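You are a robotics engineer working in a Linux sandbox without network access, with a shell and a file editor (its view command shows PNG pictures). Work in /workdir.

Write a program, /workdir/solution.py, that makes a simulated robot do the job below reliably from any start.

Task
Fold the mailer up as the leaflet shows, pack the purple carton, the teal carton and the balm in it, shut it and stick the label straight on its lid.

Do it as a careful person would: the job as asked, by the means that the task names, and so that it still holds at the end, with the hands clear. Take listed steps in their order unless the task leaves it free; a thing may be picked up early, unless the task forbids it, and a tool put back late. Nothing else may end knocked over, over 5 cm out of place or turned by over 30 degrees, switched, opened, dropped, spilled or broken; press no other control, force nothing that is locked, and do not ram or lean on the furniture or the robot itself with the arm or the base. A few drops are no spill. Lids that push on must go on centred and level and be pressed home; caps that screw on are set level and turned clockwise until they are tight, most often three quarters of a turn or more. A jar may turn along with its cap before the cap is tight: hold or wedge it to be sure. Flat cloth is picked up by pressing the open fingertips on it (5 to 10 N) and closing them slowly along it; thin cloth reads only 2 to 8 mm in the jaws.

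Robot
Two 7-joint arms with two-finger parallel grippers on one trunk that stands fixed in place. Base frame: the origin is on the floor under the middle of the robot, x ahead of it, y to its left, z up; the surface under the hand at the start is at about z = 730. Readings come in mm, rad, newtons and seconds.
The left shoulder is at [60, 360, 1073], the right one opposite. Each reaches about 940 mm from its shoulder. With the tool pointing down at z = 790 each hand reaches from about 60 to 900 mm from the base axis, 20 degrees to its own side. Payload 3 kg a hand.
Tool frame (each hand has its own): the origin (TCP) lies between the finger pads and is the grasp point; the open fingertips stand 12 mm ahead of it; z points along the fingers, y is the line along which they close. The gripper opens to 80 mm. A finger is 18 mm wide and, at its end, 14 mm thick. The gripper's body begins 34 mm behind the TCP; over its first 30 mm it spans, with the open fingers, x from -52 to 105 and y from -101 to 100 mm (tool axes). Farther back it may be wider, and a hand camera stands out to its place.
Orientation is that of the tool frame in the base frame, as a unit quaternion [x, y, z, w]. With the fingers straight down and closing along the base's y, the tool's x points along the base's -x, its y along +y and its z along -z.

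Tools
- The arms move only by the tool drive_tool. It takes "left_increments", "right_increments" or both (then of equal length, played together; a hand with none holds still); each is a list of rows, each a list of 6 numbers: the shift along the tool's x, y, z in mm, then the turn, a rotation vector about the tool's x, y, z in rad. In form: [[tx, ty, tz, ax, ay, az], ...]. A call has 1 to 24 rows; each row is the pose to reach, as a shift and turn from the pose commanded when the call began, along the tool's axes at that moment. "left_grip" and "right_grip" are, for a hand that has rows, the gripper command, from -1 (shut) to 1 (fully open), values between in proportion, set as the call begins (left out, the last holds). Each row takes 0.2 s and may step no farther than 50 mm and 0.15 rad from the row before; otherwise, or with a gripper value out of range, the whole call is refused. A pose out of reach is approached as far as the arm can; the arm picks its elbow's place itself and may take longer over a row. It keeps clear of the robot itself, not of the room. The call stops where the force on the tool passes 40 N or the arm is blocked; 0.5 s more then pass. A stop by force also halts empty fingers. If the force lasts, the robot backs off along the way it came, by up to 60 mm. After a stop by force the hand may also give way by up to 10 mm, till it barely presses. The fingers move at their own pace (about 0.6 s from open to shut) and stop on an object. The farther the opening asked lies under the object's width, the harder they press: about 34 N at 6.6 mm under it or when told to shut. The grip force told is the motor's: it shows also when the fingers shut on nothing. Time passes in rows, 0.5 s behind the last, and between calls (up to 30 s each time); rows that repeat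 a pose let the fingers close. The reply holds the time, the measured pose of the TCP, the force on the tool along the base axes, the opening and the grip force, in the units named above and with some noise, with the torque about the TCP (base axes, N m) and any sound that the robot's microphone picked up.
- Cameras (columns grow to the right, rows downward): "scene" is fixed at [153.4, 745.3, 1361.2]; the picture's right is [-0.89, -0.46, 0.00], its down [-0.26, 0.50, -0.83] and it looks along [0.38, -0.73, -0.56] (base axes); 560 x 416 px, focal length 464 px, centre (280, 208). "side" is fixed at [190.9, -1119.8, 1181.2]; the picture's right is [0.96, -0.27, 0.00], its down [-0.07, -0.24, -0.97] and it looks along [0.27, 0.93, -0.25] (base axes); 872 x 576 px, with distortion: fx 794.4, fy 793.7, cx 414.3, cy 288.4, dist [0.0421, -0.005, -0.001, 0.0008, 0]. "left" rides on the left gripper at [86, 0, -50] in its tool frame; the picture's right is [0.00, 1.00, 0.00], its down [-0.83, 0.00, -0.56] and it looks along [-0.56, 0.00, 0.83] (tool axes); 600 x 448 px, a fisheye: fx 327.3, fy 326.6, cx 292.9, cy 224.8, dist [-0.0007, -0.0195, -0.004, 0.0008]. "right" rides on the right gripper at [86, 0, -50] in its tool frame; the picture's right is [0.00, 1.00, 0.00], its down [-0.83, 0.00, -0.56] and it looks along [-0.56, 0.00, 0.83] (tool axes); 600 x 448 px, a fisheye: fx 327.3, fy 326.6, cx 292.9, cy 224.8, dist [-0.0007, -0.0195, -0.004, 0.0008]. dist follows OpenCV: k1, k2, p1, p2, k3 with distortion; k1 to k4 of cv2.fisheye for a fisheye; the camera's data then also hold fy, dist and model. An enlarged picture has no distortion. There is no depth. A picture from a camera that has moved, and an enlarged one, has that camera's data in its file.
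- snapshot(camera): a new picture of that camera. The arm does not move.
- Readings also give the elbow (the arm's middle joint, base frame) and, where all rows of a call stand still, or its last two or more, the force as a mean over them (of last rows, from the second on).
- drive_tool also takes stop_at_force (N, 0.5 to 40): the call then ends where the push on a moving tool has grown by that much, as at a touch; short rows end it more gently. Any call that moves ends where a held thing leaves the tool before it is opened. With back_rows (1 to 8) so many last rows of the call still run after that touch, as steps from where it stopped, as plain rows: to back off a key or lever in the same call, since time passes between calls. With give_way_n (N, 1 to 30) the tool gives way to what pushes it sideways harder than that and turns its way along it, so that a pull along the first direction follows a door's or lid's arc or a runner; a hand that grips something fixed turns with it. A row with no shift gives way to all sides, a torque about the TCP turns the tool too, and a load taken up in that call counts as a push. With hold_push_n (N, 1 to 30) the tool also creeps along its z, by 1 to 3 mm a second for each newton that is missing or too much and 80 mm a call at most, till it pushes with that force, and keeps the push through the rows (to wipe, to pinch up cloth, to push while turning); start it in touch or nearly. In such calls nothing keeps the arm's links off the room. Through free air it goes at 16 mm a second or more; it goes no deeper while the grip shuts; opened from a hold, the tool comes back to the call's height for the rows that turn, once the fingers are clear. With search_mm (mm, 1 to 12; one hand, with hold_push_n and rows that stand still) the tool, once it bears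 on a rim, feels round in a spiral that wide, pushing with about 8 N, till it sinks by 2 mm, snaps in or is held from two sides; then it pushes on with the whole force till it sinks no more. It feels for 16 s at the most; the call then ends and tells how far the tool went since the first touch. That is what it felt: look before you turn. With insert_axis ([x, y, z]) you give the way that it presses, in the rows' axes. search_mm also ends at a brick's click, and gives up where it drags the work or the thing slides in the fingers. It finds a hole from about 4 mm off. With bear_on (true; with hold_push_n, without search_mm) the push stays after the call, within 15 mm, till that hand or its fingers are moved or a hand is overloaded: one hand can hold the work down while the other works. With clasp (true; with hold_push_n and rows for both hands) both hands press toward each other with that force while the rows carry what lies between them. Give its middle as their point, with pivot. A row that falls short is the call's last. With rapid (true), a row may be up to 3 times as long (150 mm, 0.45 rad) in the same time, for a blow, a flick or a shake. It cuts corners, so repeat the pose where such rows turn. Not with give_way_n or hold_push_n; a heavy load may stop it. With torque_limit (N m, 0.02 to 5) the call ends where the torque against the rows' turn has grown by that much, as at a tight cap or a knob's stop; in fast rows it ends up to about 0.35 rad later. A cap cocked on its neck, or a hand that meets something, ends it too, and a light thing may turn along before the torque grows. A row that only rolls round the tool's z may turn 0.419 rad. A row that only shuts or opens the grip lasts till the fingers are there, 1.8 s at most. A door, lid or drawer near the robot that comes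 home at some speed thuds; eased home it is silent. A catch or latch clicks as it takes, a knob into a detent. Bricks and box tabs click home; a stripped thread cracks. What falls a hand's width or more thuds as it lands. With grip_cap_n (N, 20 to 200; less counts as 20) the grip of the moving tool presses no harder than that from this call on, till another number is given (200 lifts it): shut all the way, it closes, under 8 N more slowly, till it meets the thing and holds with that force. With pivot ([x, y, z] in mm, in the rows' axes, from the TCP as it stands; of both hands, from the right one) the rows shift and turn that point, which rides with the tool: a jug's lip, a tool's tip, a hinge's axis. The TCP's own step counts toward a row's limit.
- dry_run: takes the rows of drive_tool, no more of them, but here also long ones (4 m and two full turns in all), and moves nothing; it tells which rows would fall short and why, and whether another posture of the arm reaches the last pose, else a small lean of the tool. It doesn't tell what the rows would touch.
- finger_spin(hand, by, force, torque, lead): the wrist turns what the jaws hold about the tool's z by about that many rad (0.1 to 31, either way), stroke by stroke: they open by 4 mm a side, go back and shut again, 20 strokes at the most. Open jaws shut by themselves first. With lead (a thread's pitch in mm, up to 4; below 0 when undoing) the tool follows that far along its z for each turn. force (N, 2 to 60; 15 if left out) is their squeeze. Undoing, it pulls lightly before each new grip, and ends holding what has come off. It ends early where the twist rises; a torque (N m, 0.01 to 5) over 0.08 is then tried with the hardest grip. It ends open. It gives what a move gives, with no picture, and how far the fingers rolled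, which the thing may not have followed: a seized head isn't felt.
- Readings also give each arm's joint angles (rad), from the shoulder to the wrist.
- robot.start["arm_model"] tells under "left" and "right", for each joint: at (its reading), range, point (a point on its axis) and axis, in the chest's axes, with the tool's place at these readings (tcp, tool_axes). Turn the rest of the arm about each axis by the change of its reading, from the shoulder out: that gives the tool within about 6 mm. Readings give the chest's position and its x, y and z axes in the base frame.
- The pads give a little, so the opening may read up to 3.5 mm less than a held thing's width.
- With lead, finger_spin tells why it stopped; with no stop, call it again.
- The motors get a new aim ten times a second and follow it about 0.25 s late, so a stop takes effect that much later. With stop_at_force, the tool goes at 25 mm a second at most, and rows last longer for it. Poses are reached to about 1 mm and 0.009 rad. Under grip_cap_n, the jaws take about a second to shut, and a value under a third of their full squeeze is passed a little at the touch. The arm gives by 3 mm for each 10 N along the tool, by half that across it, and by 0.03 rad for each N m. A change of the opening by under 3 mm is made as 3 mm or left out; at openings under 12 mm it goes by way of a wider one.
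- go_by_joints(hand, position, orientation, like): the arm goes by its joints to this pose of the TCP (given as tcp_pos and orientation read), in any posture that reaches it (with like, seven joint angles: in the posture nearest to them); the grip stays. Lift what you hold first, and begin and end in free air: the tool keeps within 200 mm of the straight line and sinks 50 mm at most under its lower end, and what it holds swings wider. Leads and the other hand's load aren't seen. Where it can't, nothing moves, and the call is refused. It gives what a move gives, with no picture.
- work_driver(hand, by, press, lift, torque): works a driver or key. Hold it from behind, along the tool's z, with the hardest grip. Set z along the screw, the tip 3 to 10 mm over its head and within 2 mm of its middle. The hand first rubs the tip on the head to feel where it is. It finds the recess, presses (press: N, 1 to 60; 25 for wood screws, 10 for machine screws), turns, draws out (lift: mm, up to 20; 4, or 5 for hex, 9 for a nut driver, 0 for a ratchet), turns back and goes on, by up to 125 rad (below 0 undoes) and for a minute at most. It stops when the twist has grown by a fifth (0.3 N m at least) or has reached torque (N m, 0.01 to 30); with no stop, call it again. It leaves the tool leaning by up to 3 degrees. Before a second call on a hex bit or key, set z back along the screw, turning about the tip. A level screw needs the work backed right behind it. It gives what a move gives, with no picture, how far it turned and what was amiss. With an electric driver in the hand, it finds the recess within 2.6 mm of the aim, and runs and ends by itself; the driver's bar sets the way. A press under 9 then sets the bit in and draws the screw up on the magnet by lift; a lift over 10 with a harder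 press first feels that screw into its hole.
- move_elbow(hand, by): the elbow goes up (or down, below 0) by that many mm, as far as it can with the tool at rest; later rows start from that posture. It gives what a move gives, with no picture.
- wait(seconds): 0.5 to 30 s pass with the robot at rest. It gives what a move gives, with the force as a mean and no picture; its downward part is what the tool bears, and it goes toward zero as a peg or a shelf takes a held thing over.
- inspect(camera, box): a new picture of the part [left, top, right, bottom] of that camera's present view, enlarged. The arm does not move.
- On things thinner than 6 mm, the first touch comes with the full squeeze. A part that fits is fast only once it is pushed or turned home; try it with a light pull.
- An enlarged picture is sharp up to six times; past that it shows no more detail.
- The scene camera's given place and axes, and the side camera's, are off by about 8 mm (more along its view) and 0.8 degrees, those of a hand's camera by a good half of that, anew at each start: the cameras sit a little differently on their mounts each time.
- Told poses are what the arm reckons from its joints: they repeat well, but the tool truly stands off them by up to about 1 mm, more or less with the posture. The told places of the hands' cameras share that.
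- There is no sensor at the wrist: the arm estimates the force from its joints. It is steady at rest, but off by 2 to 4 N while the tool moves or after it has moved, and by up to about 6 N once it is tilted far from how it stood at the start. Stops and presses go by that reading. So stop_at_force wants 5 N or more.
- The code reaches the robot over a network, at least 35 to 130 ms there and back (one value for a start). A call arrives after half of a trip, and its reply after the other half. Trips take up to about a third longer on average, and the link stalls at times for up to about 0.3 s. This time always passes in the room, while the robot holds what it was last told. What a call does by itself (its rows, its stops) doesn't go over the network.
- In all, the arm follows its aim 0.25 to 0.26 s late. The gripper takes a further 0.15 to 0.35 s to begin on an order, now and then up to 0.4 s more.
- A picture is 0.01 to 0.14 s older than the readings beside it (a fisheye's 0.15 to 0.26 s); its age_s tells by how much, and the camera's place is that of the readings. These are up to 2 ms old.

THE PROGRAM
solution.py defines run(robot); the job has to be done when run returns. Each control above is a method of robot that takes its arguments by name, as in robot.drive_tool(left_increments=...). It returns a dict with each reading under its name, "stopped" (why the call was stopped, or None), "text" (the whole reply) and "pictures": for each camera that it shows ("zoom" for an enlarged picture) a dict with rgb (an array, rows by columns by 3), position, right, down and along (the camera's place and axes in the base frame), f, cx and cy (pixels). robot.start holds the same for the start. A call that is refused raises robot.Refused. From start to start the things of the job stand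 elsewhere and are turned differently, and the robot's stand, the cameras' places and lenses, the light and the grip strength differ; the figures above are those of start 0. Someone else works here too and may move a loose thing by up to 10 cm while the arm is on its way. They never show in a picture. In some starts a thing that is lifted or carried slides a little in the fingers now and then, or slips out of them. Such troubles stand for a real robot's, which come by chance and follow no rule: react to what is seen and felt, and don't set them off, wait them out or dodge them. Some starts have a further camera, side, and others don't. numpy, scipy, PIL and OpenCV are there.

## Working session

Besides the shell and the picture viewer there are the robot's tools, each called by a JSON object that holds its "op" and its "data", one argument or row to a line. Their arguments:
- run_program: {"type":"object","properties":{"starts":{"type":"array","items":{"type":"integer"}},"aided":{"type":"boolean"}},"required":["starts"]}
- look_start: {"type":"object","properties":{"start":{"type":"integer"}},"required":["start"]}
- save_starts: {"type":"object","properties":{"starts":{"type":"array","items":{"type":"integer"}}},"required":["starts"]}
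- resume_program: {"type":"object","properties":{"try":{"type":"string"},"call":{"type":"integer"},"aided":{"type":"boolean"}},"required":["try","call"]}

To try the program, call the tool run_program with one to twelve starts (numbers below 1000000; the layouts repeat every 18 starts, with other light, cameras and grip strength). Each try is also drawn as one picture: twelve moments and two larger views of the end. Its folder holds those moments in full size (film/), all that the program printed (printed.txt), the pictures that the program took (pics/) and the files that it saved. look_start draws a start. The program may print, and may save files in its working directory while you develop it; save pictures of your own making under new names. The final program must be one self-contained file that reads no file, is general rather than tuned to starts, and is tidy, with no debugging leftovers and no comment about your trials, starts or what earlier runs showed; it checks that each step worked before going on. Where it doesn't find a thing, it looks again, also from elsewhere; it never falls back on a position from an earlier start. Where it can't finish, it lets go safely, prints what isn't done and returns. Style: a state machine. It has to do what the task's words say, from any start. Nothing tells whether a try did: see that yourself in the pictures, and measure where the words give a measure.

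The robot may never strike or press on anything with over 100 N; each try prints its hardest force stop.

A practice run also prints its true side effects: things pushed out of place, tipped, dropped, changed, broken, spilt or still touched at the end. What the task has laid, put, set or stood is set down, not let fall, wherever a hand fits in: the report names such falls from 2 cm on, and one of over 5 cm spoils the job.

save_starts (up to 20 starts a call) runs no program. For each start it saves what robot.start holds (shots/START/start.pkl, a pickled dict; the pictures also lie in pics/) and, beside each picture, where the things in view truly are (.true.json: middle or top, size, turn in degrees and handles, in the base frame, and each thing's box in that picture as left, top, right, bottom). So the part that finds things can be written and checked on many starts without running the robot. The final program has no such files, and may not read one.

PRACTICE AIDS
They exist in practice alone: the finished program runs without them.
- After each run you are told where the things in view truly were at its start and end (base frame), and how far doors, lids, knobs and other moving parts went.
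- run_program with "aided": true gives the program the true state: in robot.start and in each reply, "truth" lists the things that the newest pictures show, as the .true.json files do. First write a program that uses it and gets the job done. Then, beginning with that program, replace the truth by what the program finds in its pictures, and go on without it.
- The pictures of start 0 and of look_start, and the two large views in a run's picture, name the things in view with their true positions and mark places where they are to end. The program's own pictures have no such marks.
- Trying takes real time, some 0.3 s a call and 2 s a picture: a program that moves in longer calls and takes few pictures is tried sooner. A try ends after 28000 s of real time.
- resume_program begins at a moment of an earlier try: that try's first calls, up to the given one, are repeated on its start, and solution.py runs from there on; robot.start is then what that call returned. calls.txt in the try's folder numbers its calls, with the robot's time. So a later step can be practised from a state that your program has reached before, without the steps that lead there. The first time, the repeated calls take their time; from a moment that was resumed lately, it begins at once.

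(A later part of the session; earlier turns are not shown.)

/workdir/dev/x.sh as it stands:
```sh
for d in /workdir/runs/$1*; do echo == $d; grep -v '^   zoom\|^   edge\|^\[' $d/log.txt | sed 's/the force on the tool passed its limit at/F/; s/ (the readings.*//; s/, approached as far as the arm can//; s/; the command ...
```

{"op": "run_program", "data": {
  "starts": [101,119,137,103,121,139,112,130],
  "aided": true
}}

```text
start 101: the program ran to its end; ended at 176 s after 143 calls; force stops 0; side effects: none; picture: runs/116_start101/film.png
truly, at the start (base frame, mm): mailer middle [455.0, 212.0, 732.0], turned -98.0 degrees; purple carton middle [692.0, -166.0, 749.0], turned -89.0 degrees; mailer inside top [459.0, 212.0, 733.0], turned -98.0 degrees; teal carton middle [635.0, -164.0, 749.0], turned -91.0 degrees; balm middle [579.0, -163.0, 747.0], turned -94.0 degrees; label middle [354.0, -224.0, 805.0], turned -71.0 degrees; label feeder middle [389.0, -211.0, 767.0], turned -71.0 degrees; goods board middle [635.0, -164.0, 733.0], turned -91.0 degrees; swatch stick middle [524.0, -368.0, 748.0], turned 89.0 degrees; swatch stick middle [558.0, -368.0, 748.0], turned 90.0 degrees; swatch stick middle [592.0, -368.0, 748.0], turned 91.0 degrees; swatch stick middle [629.0, -368.0, 748.0], turned 89.0 degrees; swatch stick middle [663.0, -368.0, 748.0], turned 90.0 degrees; stick rest middle [610.0, -370.0, 737.0], turned -90.0 degrees; mailer back wall middle [547.0, 200.0, 732.0], turned to -0.2 degrees (shut 90.0, open 0.0); swatch stick middle [697.0, -368.0, 748.0], turned 91.0 degrees
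truly, at the end (base frame, mm): mailer middle [362.0, 85.0, 732.0], turned -101.0 degrees; purple carton middle [692.0, -166.0, 749.0], turned -89.0 degrees; mailer inside top [366.0, 84.0, 733.0], turned -101.0 degrees; teal carton middle [635.0, -164.0, 749.0], turned -91.0 degrees; balm middle [579.0, -163.0, 747.0], turned -94.0 degrees; label middle [354.0, -224.0, 805.0], turned -71.0 degrees; label feeder middle [389.0, -211.0, 767.0], turned -71.0 degrees; mailer right back ear middle [428.0, -53.0, 732.0], turned to 0.4 degrees (shut 90.0, open 0.0); mailer right lid wing middle [522.0, -60.0, 732.0], turned to 0.6 degrees (shut 90.0, open 0.0); mailer right wall top middle [329.0, -76.0, 732.0], turned to 0.1 degrees (shut 90.0, open 0.0); mailer right inner wall middle [322.0, -110.0, 732.0], turned to 0.1 degrees (shut 90.0, open 0.0); mailer right outer wall middle [336.0, -42.0, 732.0], turned to 0.1 degrees (shut 90.0, open 0.0); mailer back wall middle [453.0, 67.0, 732.0], turned to -0.0 degrees (shut 90.0, open 0.0); pink towel middle [522.0, 505.0, 755.0], its own corners [[547.0, 589.0, 733.0], [405.0, 487.0, 734.0], [544.0, 468.0, 801.0], [674.0, 506.0, 740.0]], 21% lying open; mailer lid middle [543.0, 49.0, 732.0], turned to 0.3 degrees (shut 90.0, open 0.0); goods board middle [635.0, -164.0, 733.0], turned -91.0 degrees
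truly, parts that move: mailer back wall turns from 90 (shut) to 0 (open) degrees: -0.2 at the start, -0.2 to 0.9 on the way, -0 at the end; mailer front wall turns from 90 (shut) to 0 (open) degrees: 0 at the start, 0 to 0.1 on the way, 0 at the end; mailer left front ear turns from 90 (shut) to 0 (open) degrees: -0 at the start, -0 to -0 on the way, 0 at the end; mailer left outer wall turns from 90 (shut) to 0 (open) degrees: 1.4 at the start, -0 to 10.3 on the way, 0.4 at the end; mailer right inner wall turns from 90 (shut) to 0 (open) degrees: 0.1 at the start, 0.1 to 0.1 on the way, 0.1 at the end; mailer left wall top turns from 90 (shut) to 0 (open) degrees: 1.5 at the start, -2.2 to 4.1 on the way, 0.5 at the end; mailer left inner wall turns from 90 (shut) to 0 (open) degrees: 1.3 at the start, -2.5 to 3.2 on the way, 0.2 at the end; mailer right wall top turns from 90 (shut) to 0 (open) degrees: 0.1 at the start, 0.1 to 0.1 on the way, 0.1 at the end

start 119: the program ran to its end; ended at 244 s after 206 calls; force stops 1, the hardest at 40 N; side effects: none; picture: runs/116_start119/film.png
truly, at the start (base frame, mm): mailer middle [455.0, 212.0, 732.0], turned -98.0 degrees; purple carton middle [692.0, -166.0, 749.0], turned -89.0 degrees; mailer inside top [459.0, 211.0, 733.0], turned -98.0 degrees; teal carton middle [635.0, -165.0, 749.0], turned -92.0 degrees; balm middle [579.0, -163.0, 747.0], turned -95.0 degrees; label middle [353.0, -224.0, 805.0], turned -71.0 degrees; mailer back wall middle [548.0, 200.0, 732.0], turned to -0.2 degrees (shut 90.0, open 0.0); mailer left outer wall middle [472.0, 341.0, 733.0], turned to 1.4 degrees (shut 90.0, open 0.0); mailer left back ear middle [562.0, 321.0, 732.0], turned to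 -0.0 degrees (shut 90.0, open 0.0); mailer front wall middle [363.0, 224.0, 732.0], turned to 0.0 degrees (shut 90.0, open 0.0); swatch stick middle [558.0, -368.0, 748.0], turned 90.0 degrees; mailer left wall top middle [477.0, 375.0, 734.0], turned to 1.5 degrees (shut 90.0, open 0.0); swatch stick middle [524.0, -368.0, 748.0], turned 89.0 degrees; swatch stick middle [591.0, -368.0, 748.0], turned 91.0 degrees; label feeder middle [389.0, -212.0, 767.0], turned -71.0 degrees; mailer left front ear middle [380.0, 345.0, 732.0], turned to -0.0 degrees (shut 90.0, open 0.0)
truly, at the end (base frame, mm): mailer middle [442.0, 127.0, 731.0], turned -111.0 degrees; purple carton middle [692.0, -166.0, 749.0], turned -89.0 degrees; mailer inside top [446.0, 126.0, 733.0], turned -111.0 degrees; teal carton middle [635.0, -165.0, 749.0], turned -92.0 degrees; balm middle [579.0, -163.0, 747.0], turned -95.0 degrees; label middle [353.0, -224.0, 805.0], turned -71.0 degrees; mailer right back ear middle [485.0, -19.0, 732.0], turned to 0.0 degrees (shut 90.0, open 0.0); label feeder middle [389.0, -212.0, 767.0], turned -71.0 degrees; mailer right lid wing middle [577.0, -41.0, 732.0], turned to 0.7 degrees (shut 90.0, open 0.0); mailer right inner wall middle [373.0, -59.0, 732.0], turned to 0.3 degrees (shut 90.0, open 0.0); mailer right wall top middle [385.0, -27.0, 732.0], turned to 0.4 degrees (shut 90.0, open 0.0); mailer right outer wall middle [397.0, 6.0, 732.0], turned to 0.0 degrees (shut 90.0, open 0.0); pink towel middle [525.0, 483.0, 757.0], its own corners [[533.0, 586.0, 733.0], [511.0, 455.0, 733.0], [603.0, 445.0, 766.0], [569.0, 527.0, 762.0]], 19% lying open; goods board middle [635.0, -165.0, 733.0], turned -92.0 degrees; mailer back wall middle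 [530.0, 95.0, 732.0], turned to 0.0 degrees (shut 90.0, open 0.0); mailer lid middle [615.0, 63.0, 732.0], turned to -0.0 degrees (shut 90.0, open 0.0)
truly, parts that move: mailer back wall turns from 90 (shut) to 0 (open) degrees: -0.2 at the start, -1.7 to -0 on the way, 0 at the end; mailer left outer wall turns from 90 (shut) to 0 (open) degrees: 1.4 at the start, -0 to 11 on the way, 0 at the end; mailer left back ear turns from 90 (shut) to 0 (open) degrees: -0 at the start, -0 to -0 on the way, 0 at the end; mailer front wall turns from 90 (shut) to 0 (open) degrees: 0 at the start, 0 to 4.5 on the way, 0.9 at the end; mailer left wall top turns from 90 (shut) to 0 (open) degrees: 1.5 at the start, 0.6 to 5.1 on the way, 0.6 at the end; mailer left front ear turns from 90 (shut) to 0 (open) degrees: -0 at the start, -0 to 1.3 on the way, 1.1 at the end; mailer right inner wall turns from 90 (shut) to 0 (open) degrees: 0.1 at the start, 0.1 to 0.3 on the way, 0.3 at the end; mailer left inner wall turns from 90 (shut) to 0 (open) degrees: 1.3 at the start, 0.8 to 3.7 on the way, 0.8 at the end

start 137: the program ran to its end; ended at 232 s after 182 calls; force stops 0; side effects: none; picture: runs/116_start137/film.png
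truly, at the start (base frame, mm): mailer middle [455.0, 212.0, 732.0], turned -98.0 degrees; purple carton middle [692.0, -166.0, 749.0], turned -89.0 degrees; mailer inside top [459.0, 212.0, 733.0], turned -98.0 degrees; teal carton middle [635.0, -164.0, 749.0], turned -91.0 degrees; balm middle [579.0, -163.0, 747.0], turned -94.0 degrees; label middle [354.0, -224.0, 805.0], turned -71.0 degrees; swatch stick middle [592.0, -368.0, 748.0], turned 91.0 degrees; swatch stick middle [558.0, -368.0, 748.0], turned 90.0 degrees; swatch stick middle [629.0, -368.0, 748.0], turned 89.0 degrees; swatch stick middle [524.0, -368.0, 748.0], turned 89.0 degrees; swatch stick middle [663.0, -368.0, 748.0], turned 90.0 degrees; stick rest middle [610.0, -370.0, 737.0], turned -90.0 degrees; swatch stick middle [697.0, -368.0, 748.0], turned 91.0 degrees; goods board middle [635.0, -164.0, 733.0], turned -91.0 degrees; mailer lid middle [638.0, 188.0, 732.0], turned to 0.0 degrees (shut 90.0, open 0.0); label feeder middle [389.0, -211.0, 767.0], turned -71.0 degrees
truly, at the end (base frame, mm): mailer middle [410.0, 127.0, 732.0], turned -119.0 degrees; purple carton middle [692.0, -166.0, 749.0], turned -89.0 degrees; mailer inside top [414.0, 125.0, 733.0], turned -119.0 degrees; teal carton middle [635.0, -164.0, 749.0], turned -91.0 degrees; balm middle [579.0, -163.0, 747.0], turned -94.0 degrees; label middle [354.0, -224.0, 805.0], turned -71.0 degrees; label feeder middle [389.0, -211.0, 767.0], turned -71.0 degrees; mailer right lid wing middle [519.0, -60.0, 732.0], turned to 0.4 degrees (shut 90.0, open 0.0); mailer right back ear middle [431.0, -25.0, 732.0], turned to 0.2 degrees (shut 90.0, open 0.0); mailer right inner wall middle [313.0, -47.0, 732.0],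 turned to 0.1 degrees (shut 90.0, open 0.0); mailer right wall top middle [330.0, -17.0, 732.0], turned to 0.1 degrees (shut 90.0, open 0.0); mailer right outer wall middle [347.0, 13.0, 732.0], turned to 0.0 degrees (shut 90.0, open 0.0); pink towel middle [524.0, 488.0, 754.0], its own corners [[548.0, 594.0, 735.0], [406.0, 400.0, 733.0], [495.0, 428.0, 756.0], [656.0, 393.0, 733.0]], 28% lying open; goods board middle [635.0, -164.0, 733.0], turned -91.0 degrees; mailer lid middle [572.0, 37.0, 732.0], turned to -0.0 degrees (shut 90.0, open 0.0); mailer back wall middle [492.0, 82.0, 732.0], turned to 0.0 degrees (shut 90.0, open 0.0)
truly, parts that move: mailer lid turns from 90 (shut) to 0 (open) degrees: 0 at the start, 0 to 0 on the way, -0 at the end; mailer front wall turns from 90 (shut) to 0 (open) degrees: 0 at the start, 0 to 0 on the way, -0 at the end; mailer left front ear turns from 90 (shut) to 0 (open) degrees: -0 at the start, -0 to 0.1 on the way, 0.1 at the end; mailer left outer wall turns from 90 (shut) to 0 (open) degrees: 1.4 at the start, -0 to 8.9 on the way, 0.7 at the end; mailer right inner wall turns from 90 (shut) to 0 (open) degrees: 0.1 at the start, 0.1 to 0.1 on the way, 0.1 at the end; mailer left wall top turns from 90 (shut) to 0 (open) degrees: 1.5 at the start, 0.7 to 4.2 on the way, 0.8 at the end; mailer left inner wall turns from 90 (shut) to 0 (open) degrees: 1.3 at the start, 0.7 to 3 on the way, 0.8 at the end; mailer right wall top turns from 90 (shut) to 0 (open) degrees: 0.1 at the start, 0.1 to 0.1 on the way, 0.1 at the end

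start 103: the program ran to its end; ended at 270 s after 246 calls; force stops 0; side effects: none; picture: runs/116_start103/film.png
truly, at the start (base frame, mm): mailer middle [452.0, 232.0, 732.0], turned -106.0 degrees; purple carton middle [698.0, -30.0, 749.0], turned -73.0 degrees; mailer inside top [455.0, 231.0, 733.0], turned -106.0 degrees; teal carton middle [643.0, -45.0, 749.0], turned -75.0 degrees; balm middle [589.0, -60.0, 747.0], turned -78.0 degrees; label middle [372.0, -163.0, 805.0], turned -82.0 degrees; goods board middle [643.0, -45.0, 733.0], turned -75.0 degrees; swatch stick middle [608.0, -318.0, 748.0], turned 90.0 degrees; swatch stick middle [642.0, -318.0, 748.0], turned 91.0 degrees; swatch stick middle [574.0, -318.0, 748.0], turned 89.0 degrees; swatch stick middle [679.0, -318.0, 748.0], turned 89.0 degrees; label feeder middle [410.0, -158.0, 767.0], turned -82.0 degrees; mailer back wall middle [541.0, 206.0, 732.0], turned to -0.1 degrees (shut 90.0, open 0.0); swatch stick middle [713.0, -318.0, 748.0], turned 90.0 degrees; stick rest middle [660.0, -320.0, 737.0], turned -90.0 degrees; swatch stick middle [747.0, -318.0, 748.0], turned 91.0 degrees
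truly, at the end (base frame, mm): mailer middle [475.0, 340.0, 741.0], turned -105.0 degrees; purple carton middle [698.0, -30.0, 749.0], turned -73.0 degrees; mailer inside top [479.0, 339.0, 742.0], turned -105.0 degrees; teal carton middle [643.0, -45.0, 749.0], turned -75.0 degrees; balm middle [589.0, -60.0, 747.0], turned -78.0 degrees; label middle [372.0, -163.0, 805.0], turned -82.0 degrees; mailer left inner wall middle [526.0, 530.0, 771.0], turned to 1.8 degrees (shut 90.0, open 0.0); mailer left wall top middle [518.0, 498.0, 762.0], turned to 1.9 degrees (shut 90.0, open 0.0); pink towel middle [544.0, 543.0, 750.0], its own corners [[662.0, 471.0, 733.0], [493.0, 553.0, 733.0], [530.0, 468.0, 737.0], [610.0, 480.0, 754.0]], 26% lying open; mailer left outer wall middle [509.0, 465.0, 754.0], turned to 7.6 degrees (shut 90.0, open 0.0); mailer left front ear middle [419.0, 482.0, 750.0], turned to 0.1 degrees (shut 90.0, open 0.0); mailer right inner wall middle [423.0, 148.0, 732.0], turned to 1.1 degrees (shut 90.0, open 0.0); mailer right back ear middle [532.0, 198.0, 733.0], turned to 1.4 degrees (shut 90.0, open 0.0); mailer right wall top middle [432.0, 182.0, 732.0], turned to 1.4 degrees (shut 90.0, open 0.0); mailer left back ear middle [596.0, 434.0, 750.0], turned to 1.0 degrees (shut 90.0, open 0.0); mailer right outer wall middle [441.0, 215.0, 733.0], turned to 2.1 degrees (shut 90.0, open 0.0)
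truly, parts that move: mailer back wall turns from 90 (shut) to 0 (open) degrees: -0.1 at the start, -0.4 to -0 on the way, -0.1 at the end; mailer front wall turns from 90 (shut) to 0 (open) degrees: -0 at the start, -0 to 0.4 on the way, 0.1 at the end; mailer left front ear turns from 90 (shut) to 0 (open) degrees: -0 at the start, -0 to 0.1 on the way, 0.1 at the end; mailer left outer wall turns from 90 (shut) to 0 (open) degrees: 1 at the start, -0 to 19.3 on the way, 7.6 at the end; mailer right inner wall turns from 90 (shut) to 0 (open) degrees: -0 at the start, -0 to 1.1 on the way, 1.1 at the end; mailer left wall top turns from 90 (shut) to 0 (open) degrees: 1.3 at the start, 1.1 to 10.7 on the way, 1.9 at the end; mailer right front ear turns from 90 (shut) to 0 (open) degrees: 0.1 at the start, 0.1 to 2.5 on the way, 1.5 at the end; mailer right outer wall turns from 90 (shut) to 0 (open) degrees: 0.2 at the start, -0 to 3.4 on the way, 2.1 at the end

start 121: the program ran to its end; ended at 255 s after 211 calls; force stops 2, the hardest at 49 N; side effects: none; picture: runs/116_start121/film.png
truly, at the start (base frame, mm): mailer middle [452.0, 232.0, 732.0], turned -106.0 degrees; purple carton middle [698.0, -30.0, 749.0], turned -73.0 degrees; mailer inside top [455.0, 231.0, 733.0], turned -106.0 degrees; teal carton middle [643.0, -45.0, 749.0], turned -75.0 degrees; balm middle [589.0, -60.0, 747.0], turned -78.0 degrees; label middle [372.0, -163.0, 805.0], turned -83.0 degrees; mailer left outer wall middle [488.0, 357.0, 732.0], turned to 1.0 degrees (shut 90.0, open 0.0); mailer left wall top middle [498.0, 390.0, 733.0], turned to 1.3 degrees (shut 90.0, open 0.0); mailer left back ear middle [574.0, 324.0, 732.0], turned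 to -0.0 degrees (shut 90.0, open 0.0); mailer left inner wall middle [507.0, 423.0, 735.0], turned to 1.3 degrees (shut 90.0, open 0.0); mailer left front ear middle [398.0, 375.0, 732.0], turned to -0.0 degrees (shut 90.0, open 0.0); goods board middle [643.0, -45.0, 733.0], turned -75.0 degrees; mailer back wall middle [541.0, 206.0, 732.0], turned to -0.1 degrees (shut 90.0, open 0.0); mailer front wall middle [363.0, 258.0, 732.0], turned to -0.0 degrees (shut 90.0, open 0.0); swatch stick middle [679.0, -318.0, 748.0], turned 89.0 degrees; swatch stick middle [641.0, -318.0, 748.0], turned 91.0 degrees
truly, at the end (base frame, mm): mailer middle [460.0, 242.0, 732.0], turned -85.0 degrees; purple carton middle [698.0, -30.0, 749.0], turned -73.0 degrees; mailer inside top [464.0, 242.0, 733.0], turned -85.0 degrees; teal carton middle [643.0, -45.0, 749.0], turned -75.0 degrees; balm middle [589.0, -60.0, 747.0], turned -78.0 degrees; label middle [372.0, -163.0, 805.0], turned -83.0 degrees; mailer right inner wall middle [478.0, 43.0, 733.0], turned to 0.2 degrees (shut 90.0, open 0.0); mailer right wall top middle [475.0, 77.0, 732.0], turned to 0.4 degrees (shut 90.0, open 0.0); mailer right outer wall middle [471.0, 112.0, 732.0], turned to 0.4 degrees (shut 90.0, open 0.0); label feeder middle [410.0, -158.0, 767.0], turned -83.0 degrees; mailer right back ear middle [562.0, 128.0, 732.0], turned to 1.0 degrees (shut 90.0, open 0.0); mailer right front ear middle [379.0, 111.0, 732.0], turned to 1.0 degrees (shut 90.0, open 0.0); goods board middle [643.0, -45.0, 733.0], turned -75.0 degrees; pink towel middle [558.0, 547.0, 753.0], its own corners [[676.0, 606.0, 733.0], [494.0, 560.0, 733.0], [664.0, 516.0, 775.0], [553.0, 465.0, 736.0]], 24% lying open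; mailer left inner wall middle [442.0, 439.0, 743.0], turned to 1.3 degrees (shut 90.0, open 0.0); mailer left wall top middle [445.0, 405.0, 738.0], turned to 1.3 degrees (shut 90.0, open 0.0)
truly, parts that move: mailer left outer wall turns from 90 (shut) to 0 (open) degrees: 1 at the start, -0 to 17.9 on the way, 5.4 at the end; mailer left wall top turns from 90 (shut) to 0 (open) degrees: 1.3 at the start, 1 to 9 on the way, 1.3 at the end; mailer left back ear turns from 90 (shut) to 0 (open) degrees: -0 at the start, -0 to 0.1 on the way, 0.1 at the end; mailer left inner wall turns from 90 (shut) to 0 (open) degrees: 1.3 at the start, 1.1 to 6.9 on the way, 1.3 at the end; mailer left front ear turns from 90 (shut) to 0 (open) degrees: -0 at the start, -0 to 0.1 on the way, 0.1 at the end; mailer back wall turns from 90 (shut) to 0 (open) degrees: -0.1 at the start, -1.5 to 0 on the way, -0.2 at the end; mailer front wall turns from 90 (shut) to 0 (open) degrees: -0 at the start, -0 to 1.8 on the way, 0.5 at the end; mailer right inner wall turns from 90 (shut) to 0 (open) degrees: -0 at the start, -0 to 0.2 on the way, 0.2 at the end

start 139: the program ran to its end; ended at 105 s after 91 calls; force stops 0; side effects: none; picture: runs/116_start139/film.png
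truly, at the start (base frame, mm): mailer middle [452.0, 232.0, 732.0], turned -106.0 degrees; purple carton middle [698.0, -30.0, 749.0], turned -73.0 degrees; mailer inside top [455.0, 231.0, 733.0], turned -106.0 degrees; teal carton middle [643.0, -45.0, 749.0], turned -75.0 degrees; balm middle [589.0, -60.0, 747.0], turned -78.0 degrees; label middle [372.0, -163.0, 805.0], turned -82.0 degrees; mailer back wall middle [541.0, 206.0, 732.0], turned to -0.1 degrees (shut 90.0, open 0.0); mailer left back ear middle [574.0, 324.0, 732.0], turned to -0.0 degrees (shut 90.0, open 0.0); mailer left outer wall middle [488.0, 357.0, 732.0], turned to 1.0 degrees (shut 90.0, open 0.0); mailer left wall top middle [497.0, 390.0, 733.0], turned to 1.3 degrees (shut 90.0, open 0.0); mailer lid middle [629.0, 181.0, 732.0], turned to 0.1 degrees (shut 90.0, open 0.0); mailer front wall middle [362.0, 258.0, 732.0], turned to -0.0 degrees (shut 90.0, open 0.0); label feeder middle [410.0, -158.0, 767.0], turned -82.0 degrees; mailer left lid wing middle [660.0, 287.0, 732.0], turned to -0.0 degrees (shut 90.0, open 0.0); goods board middle [643.0, -45.0, 733.0], turned -75.0 degrees; mailer left inner wall middle [507.0, 423.0, 735.0], turned to 1.3 degrees (shut 90.0, open 0.0)
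truly, at the end (base frame, mm): mailer middle [405.0, 195.0, 732.0], turned -106.0 degrees; purple carton middle [698.0, -30.0, 749.0], turned -73.0 degrees; mailer inside top [409.0, 194.0, 733.0], turned -106.0 degrees; teal carton middle [643.0, -45.0, 749.0], turned -75.0 degrees; balm middle [589.0, -60.0, 747.0], turned -78.0 degrees; label middle [372.0, -163.0, 805.0], turned -82.0 degrees; label feeder middle [410.0, -158.0, 767.0], turned -82.0 degrees; mailer right back ear middle [459.0, 52.0, 732.0], turned to 0.0 degrees (shut 90.0, open 0.0); mailer right inner wall middle [350.0, 4.0, 732.0], turned to 0.0 degrees (shut 90.0, open 0.0); mailer right wall top middle [359.0, 37.0, 732.0], turned to 0.1 degrees (shut 90.0, open 0.0); mailer right lid wing middle [553.0, 38.0, 732.0], turned to 0.1 degrees (shut 90.0, open 0.0); mailer right outer wall middle [369.0, 70.0, 732.0], turned to 0.0 degrees (shut 90.0, open 0.0); pink towel middle [558.0, 542.0, 753.0], its own corners [[624.0, 621.0, 733.0], [503.0, 549.0, 732.0], [543.0, 457.0, 733.0], [676.0, 450.0, 733.0]], 26% lying open; mailer back wall middle [494.0, 170.0, 732.0], turned to -0.0 degrees (shut 90.0, open 0.0); goods board middle [643.0, -45.0, 733.0], turned -75.0 degrees; mailer right front ear middle [283.0, 103.0, 732.0], turned to 0.1 degrees (shut 90.0, open 0.0)
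truly, parts that move: mailer back wall turns from 90 (shut) to 0 (open) degrees: -0.1 at the start, -0.1 to 0 on the way, -0 at the end; mailer left back ear turns from 90 (shut) to 0 (open) degrees: -0 at the start, -0 to -0 on the way, 0 at the end; mailer left outer wall turns from 90 (shut) to 0 (open) degrees: 1 at the start, -0 to 6.4 on the way, 0 at the end; mailer left wall top turns from 90 (shut) to 0 (open) degrees: 1.3 at the start, 0.7 to 3.1 on the way, 0.7 at the end; mailer lid turns from 90 (shut) to 0 (open) degrees: 0.1 at the start, 0.1 to 0.1 on the way, 0.1 at the end; mailer front wall turns from 90 (shut) to 0 (open) degrees: -0 at the start, -0 to -0 on the way, 0 at the end; mailer left lid wing turns from 90 (shut) to 0 (open) degrees: -0 at the start, -0 to -0 on the way, -0 at the end; mailer left inner wall turns from 90 (shut) to 0 (open) degrees: 1.3 at the start, 0.8 to 2.7 on the way, 0.8 at the end

start 112: the program ran to its end; ended at 116 s after 99 calls; force stops 0; side effects: none; picture: runs/116_start112/film.png
truly, at the start (base frame, mm): mailer middle [452.0, 220.0, 732.0], turned 18.0 degrees; purple carton middle [682.0, -126.0, 749.0], turned -138.0 degrees; mailer inside top [450.0, 223.0, 733.0], turned 18.0 degrees; teal carton middle [646.0, -83.0, 749.0], turned -140.0 degrees; balm middle [610.0, -40.0, 747.0], turned -143.0 degrees; label middle [395.0, -143.0, 805.0], turned -112.0 degrees; swatch stick middle [591.0, -318.0, 748.0], turned 91.0 degrees; swatch stick middle [558.0, -318.0, 748.0], turned 90.0 degrees; swatch stick middle [629.0, -318.0, 748.0], turned 89.0 degrees; label feeder middle [430.0, -157.0, 767.0], turned -112.0 degrees; swatch stick middle [524.0, -318.0, 748.0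], turned 89.0 degrees; swatch stick middle [663.0, -318.0, 748.0], turned 90.0 degrees; stick rest middle [610.0, -320.0, 737.0], turned -90.0 degrees; goods board middle [646.0, -83.0, 733.0], turned -140.0 degrees; swatch stick middle [696.0, -318.0, 748.0], turned 91.0 degrees; mailer right back ear middle [540.0, 344.0, 733.0], turned to -0.0 degrees (shut 90.0, open 0.0)
truly, at the end (base frame, mm): mailer middle [423.0, 103.0, 732.0], turned 21.0 degrees; purple carton middle [682.0, -126.0, 749.0], turned -138.0 degrees; mailer inside top [422.0, 107.0, 733.0], turned 21.0 degrees; teal carton middle [646.0, -83.0, 749.0], turned -140.0 degrees; balm middle [610.0, -40.0, 747.0], turned -143.0 degrees; label middle [392.0, -157.0, 805.0], turned -108.0 degrees; label feeder middle [428.0, -168.0, 767.0], turned -108.0 degrees; mailer front wall middle [457.0, 17.0, 731.0], turned to 0.0 degrees (shut 90.0, open 0.0); mailer left front ear middle [343.0, -27.0, 732.0], turned to 0.8 degrees (shut 90.0, open 0.0); pink towel middle [520.0, 525.0, 752.0], its own corners [[560.0, 630.0, 733.0], [453.0, 522.0, 733.0], [389.0, 466.0, 733.0], [663.0, 489.0, 734.0]], 29% lying open; mailer right front ear middle [570.0, 63.0, 732.0], turned to 0.0 degrees (shut 90.0, open 0.0); mailer left outer wall middle [302.0, 56.0, 732.0], turned to 0.0 degrees (shut 90.0, open 0.0); goods board middle [646.0, -83.0, 733.0], turned -140.0 degrees; mailer left wall top middle [270.0, 43.0, 732.0], turned to -0.0 degrees (shut 90.0, open 0.0); mailer right lid wing middle [458.0, 316.0, 732.0], turned to 0.1 degrees (shut 90.0, open 0.0); mailer left inner wall middle [238.0, 31.0, 732.0], turned to -0.1 degrees (shut 90.0, open 0.0)
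truly, parts that move: mailer right back ear turns from 90 (shut) to 0 (open) degrees: -0 at the start, -0 to -0 on the way, 0 at the end; mailer back wall turns from 90 (shut) to 0 (open) degrees: 0.7 at the start, -0 to 0.7 on the way, -0 at the end; mailer left back ear turns from 90 (shut) to 0 (open) degrees: 0 at the start, 0 to 0.7 on the way, 0.7 at the end; mailer lid turns from 90 (shut) to 0 (open) degrees: 1.2 at the start, 0 to 6.6 on the way, 0 at the end; mailer left outer wall turns from 90 (shut) to 0 (open) degrees: 0.2 at the start, 0 to 0.8 on the way, 0 at the end; mailer left lid wing turns from 90 (shut) to 0 (open) degrees: -0 at the start, -0 to 0.1 on the way, 0.1 at the end; mailer left wall top turns from 90 (shut) to 0 (open) degrees: -0 at the start, -0 to -0 on the way, -0 at the end; mailer front wall turns from 90 (shut) to 0 (open) degrees: -0 at the start, -0 to -0 on the way, 0 at the end

start 130: the program ran to its end; ended at 93 s after 84 calls; force stops 0; side effects: none; picture: runs/116_start130/film.png
truly, at the start (base frame, mm): mailer middle [452.0, 220.0, 732.0], turned 18.0 degrees; purple carton middle [682.0, -126.0, 749.0], turned -138.0 degrees; mailer inside top [450.0, 223.0, 733.0], turned 18.0 degrees; teal carton middle [646.0, -82.0, 749.0], turned -140.0 degrees; balm middle [610.0, -39.0, 747.0], turned -143.0 degrees; label middle [395.0, -142.0, 805.0], turned -112.0 degrees; swatch stick middle [629.0, -318.0, 748.0], turned 89.0 degrees; swatch stick middle [592.0, -318.0, 748.0], turned 91.0 degrees; swatch stick middle [663.0, -318.0, 748.0], turned 90.0 degrees; swatch stick middle [558.0, -318.0, 748.0], turned 90.0 degrees; swatch stick middle [697.0, -318.0, 748.0], turned 91.0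 degrees; stick rest middle [610.0, -320.0, 737.0], turned -90.0 degrees; swatch stick middle [524.0, -318.0, 748.0], turned 89.0 degrees; label feeder middle [430.0, -157.0, 767.0], turned -112.0 degrees; binding post middle [685.0, -445.0, 764.0], turned -90.0 degrees; goods board middle [646.0, -82.0, 733.0], turned -140.0 degrees
truly, at the end (base frame, mm): mailer middle [432.0, 145.0, 732.0], turned 18.0 degrees; purple carton middle [682.0, -126.0, 749.0], turned -138.0 degrees; mailer inside top [431.0, 149.0, 733.0], turned 18.0 degrees; teal carton middle [646.0, -82.0, 749.0], turned -140.0 degrees; balm middle [610.0, -39.0, 747.0], turned -143.0 degrees; label middle [395.0, -142.0, 805.0], turned -112.0 degrees; label feeder middle [430.0, -157.0, 767.0], turned -112.0 degrees; mailer front wall middle [461.0, 57.0, 732.0], turned to -0.0 degrees (shut 90.0, open 0.0); mailer left front ear middle [345.0, 20.0, 732.0], turned to 1.0 degrees (shut 90.0, open 0.0); mailer right front ear middle [577.0, 96.0, 732.0], turned to 0.0 degrees (shut 90.0, open 0.0); pink towel middle [519.0, 533.0, 752.0], its own corners [[561.0, 630.0, 733.0], [453.0, 546.0, 733.0], [394.0, 473.0, 733.0], [656.0, 481.0, 733.0]], 28% lying open; mailer left outer wall middle [309.0, 105.0, 732.0], turned to 0.6 degrees (shut 90.0, open 0.0); mailer left wall top middle [276.0, 94.0, 732.0], turned to -0.0 degrees (shut 90.0, open 0.0); goods board middle [646.0, -82.0, 733.0], turned -140.0 degrees; mailer right lid wing middle [480.0, 356.0, 732.0], turned to -0.2 degrees (shut 90.0, open 0.0); mailer left inner wall middle [243.0, 84.0, 732.0], turned to -0.1 degrees (shut 90.0, open 0.0)
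truly, parts that move: mailer back wall turns from 90 (shut) to 0 (open) degrees: 0.7 at the start, -0 to 0.7 on the way, -0 at the end; mailer left back ear turns from 90 (shut) to 0 (open) degrees: 0 at the start, 0 to 1 on the way, 1 at the end; mailer lid turns from 90 (shut) to 0 (open) degrees: 1.2 at the start, 0.4 to 6.9 on the way, 0.4 at the end; mailer left outer wall turns from 90 (shut) to 0 (open) degrees: 0.2 at the start, 0.1 to 0.7 on the way, 0.6 at the end; mailer left lid wing turns from 90 (shut) to 0 (open) degrees: -0 at the start, -0 to -0 on the way, -0 at the end; mailer left wall top turns from 90 (shut) to 0 (open) degrees: -0 at the start, -0 to -0 on the way, -0 at the end; mailer right back ear turns from 90 (shut) to 0 (open) degrees: -0 at the start, -0 to 0.1 on the way, 0.1 at the end; mailer front wall turns from 90 (shut) to 0 (open) degrees: -0 at the start, -0 to -0 on the way, -0 at the end
```

```bash
cd /workdir; sh dev/x.sh 116 110 | grep -v '   see\|towel' | sed 's/   cloth//' | tr '\n' ' ' | sed 's/== /\n/g; s#/workdir/runs/##g'
```

```text
116_start101  19 30 [514.8 488.2] [509, 485, 753]  22 30 [514.5 487.5] [509, 485, 753]  38 29 [503.4 447.4] [505, 441, 748]  78 19 [501.4 471.5] [520, 475, 751]  93 20 [481.2 453] [497, 450, 747]  138 0 [530.4 504.3] [522, 505, 755]  141 0 [530.4 504.5] [522, 505, 755] END [143 175s/416] 
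116_start103  19 15 [563.8 529.9] [558, 535, 753]  22 15 [561.9 529.7] [558, 535, 753]  38 8 [548.4 521.4] [552, 526, 750]  79 36 [542.9 534.7] [522, 524, 748]  95 19 [520.3 511.2] [517, 507, 745]  149 58 [572.1 547.6] [544, 543, 750]    shot 168 free_blank: the mailer is not found free_blank: the mailer is not found free_blank: the mailer is not found free_blank: the mailer is not found free_blank: the mailer is not found free_blank: the mailer is not found Not done: free blank, and the steps after it. END [246 269s/531] 
116_start112  19 20 [521.4 536] [511, 535, 754]  22 20 [519.5 536] [511, 535, 754]  38 18 [510.8 506.4] [506, 503, 749]  79 3 [524.1 531.3] [520, 525, 752]  94 0 [524.9 530] [520, 525, 752]  97 0 [525 530] [520, 525, 752] END [99 116s/248] 
116_start119  19 31 [516.5 484.5] [509, 485, 753]  22 31 [517.7 485.4] [509, 485, 753]  38 29 [504.8 443.8] [505, 441, 748]    ! 51 unhook_cloth 243 stopped in row 2 (right hand): F 40 N  71 28 [509.6 460.8] [514, 452, 749]  87 23 [497.9 438.4] [509, 437, 746]  140 23 [511.9 488.8] [516, 467, 756]  156 16 [510.1 462.6] [517, 453, 753]  201 0 [525.1 492.3] [525, 483, 757]  204 0 [525 491.8] [525, 483, 757] END [206 244s/576] 
116_start121  19 16 [562.5 532.2] [559, 535, 753]  22 16 [562.6 531] [559, 535, 753]  38 8 [549.1 523.6] [552, 525, 750]    ! 61 unhook_cloth 243 stopped in row 2 (right hand): F 40 N  78 35 [519 524.7] [511, 516, 747]  94 21 [505.2 500.6] [504, 491, 745]  137 26 [569.9 547.9] [562, 547, 751]  152 15 [566.9 530.6] [562, 535, 749]    ! 159 unhook_cloth 239 stopped in row 1 (left hand): F 49 N  206 0 [561.7 537.5] [558, 547, 753]  209 0 [561.3 537.3] [558, 547, 753] END [211 255s/635] 
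116_start130  19 21 [519.7 535.2] [511, 536, 754]  22 20 [520.4 535] [511, 536, 754]  38 18 [511.7 512.5] [507, 511, 748]  79 0 [515.5 534.9] [519, 533, 752]  82 0 [515.2 534.9] [519, 533, 752] END [84 92s/211] 
116_start137  19 29 [505.1 491.5] [509, 485, 753]  22 25 [505.4 491.2] [509, 485, 753]  38 29 [499.6 454.7] [505, 441, 748]  79 15 [504.2 473.9] [522, 473, 751]  94 15 [478.1 446.2] [494, 444, 747]    ! 118 unhook_cloth 243 left hand out of reach: row 1 (row 1: the arm would meet the robot's body; short by     shot 120 unhook_cloth: a pose is out of reach    ! 123 release 46 left hand out of reach: row 1 (row 1: joint 4 at its end (1 is at the shoulder); short by     ! 124 release 50 left hand out of reach: row 1 (row 1: joint 4 at its end (1 is at the shoulder); short by     ! 125 release 52 left hand out of reach: row 1  135 8 [449.5 429.1] [458, 422, 746]  177 0 [503.2 495.8] [524, 488, 754]  180 0 [501.6 495.2] [524, 488, 754] END [182 232s/495] 
116_start139  19 17 [559.7 534.9] [558, 535, 753]  22 17 [562.2 533.4] [558, 535, 753]  38 8 [552.7 528.2] [552, 526, 750]  86 0 [560.8 530.6] [558, 542, 753]  89 0 [560.9 530.4] [558, 542, 753] END [91 105s/255] 
```

```bash
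cd /workdir; ls; wc -l src/*.py; ls tries 2>/dev/null | tail
```

```text
bak
data
dev
exp
keep
pics
runs
shots
solution.py
src
start0
v
  140 src/a_geometry.py
   83 src/b_card.py
  458 src/c_vision.py
  142 src/d_room.py
  166 src/e_arms.py
   80 src/f_poses.py
  816 src/g_job.py
 1885 total
```

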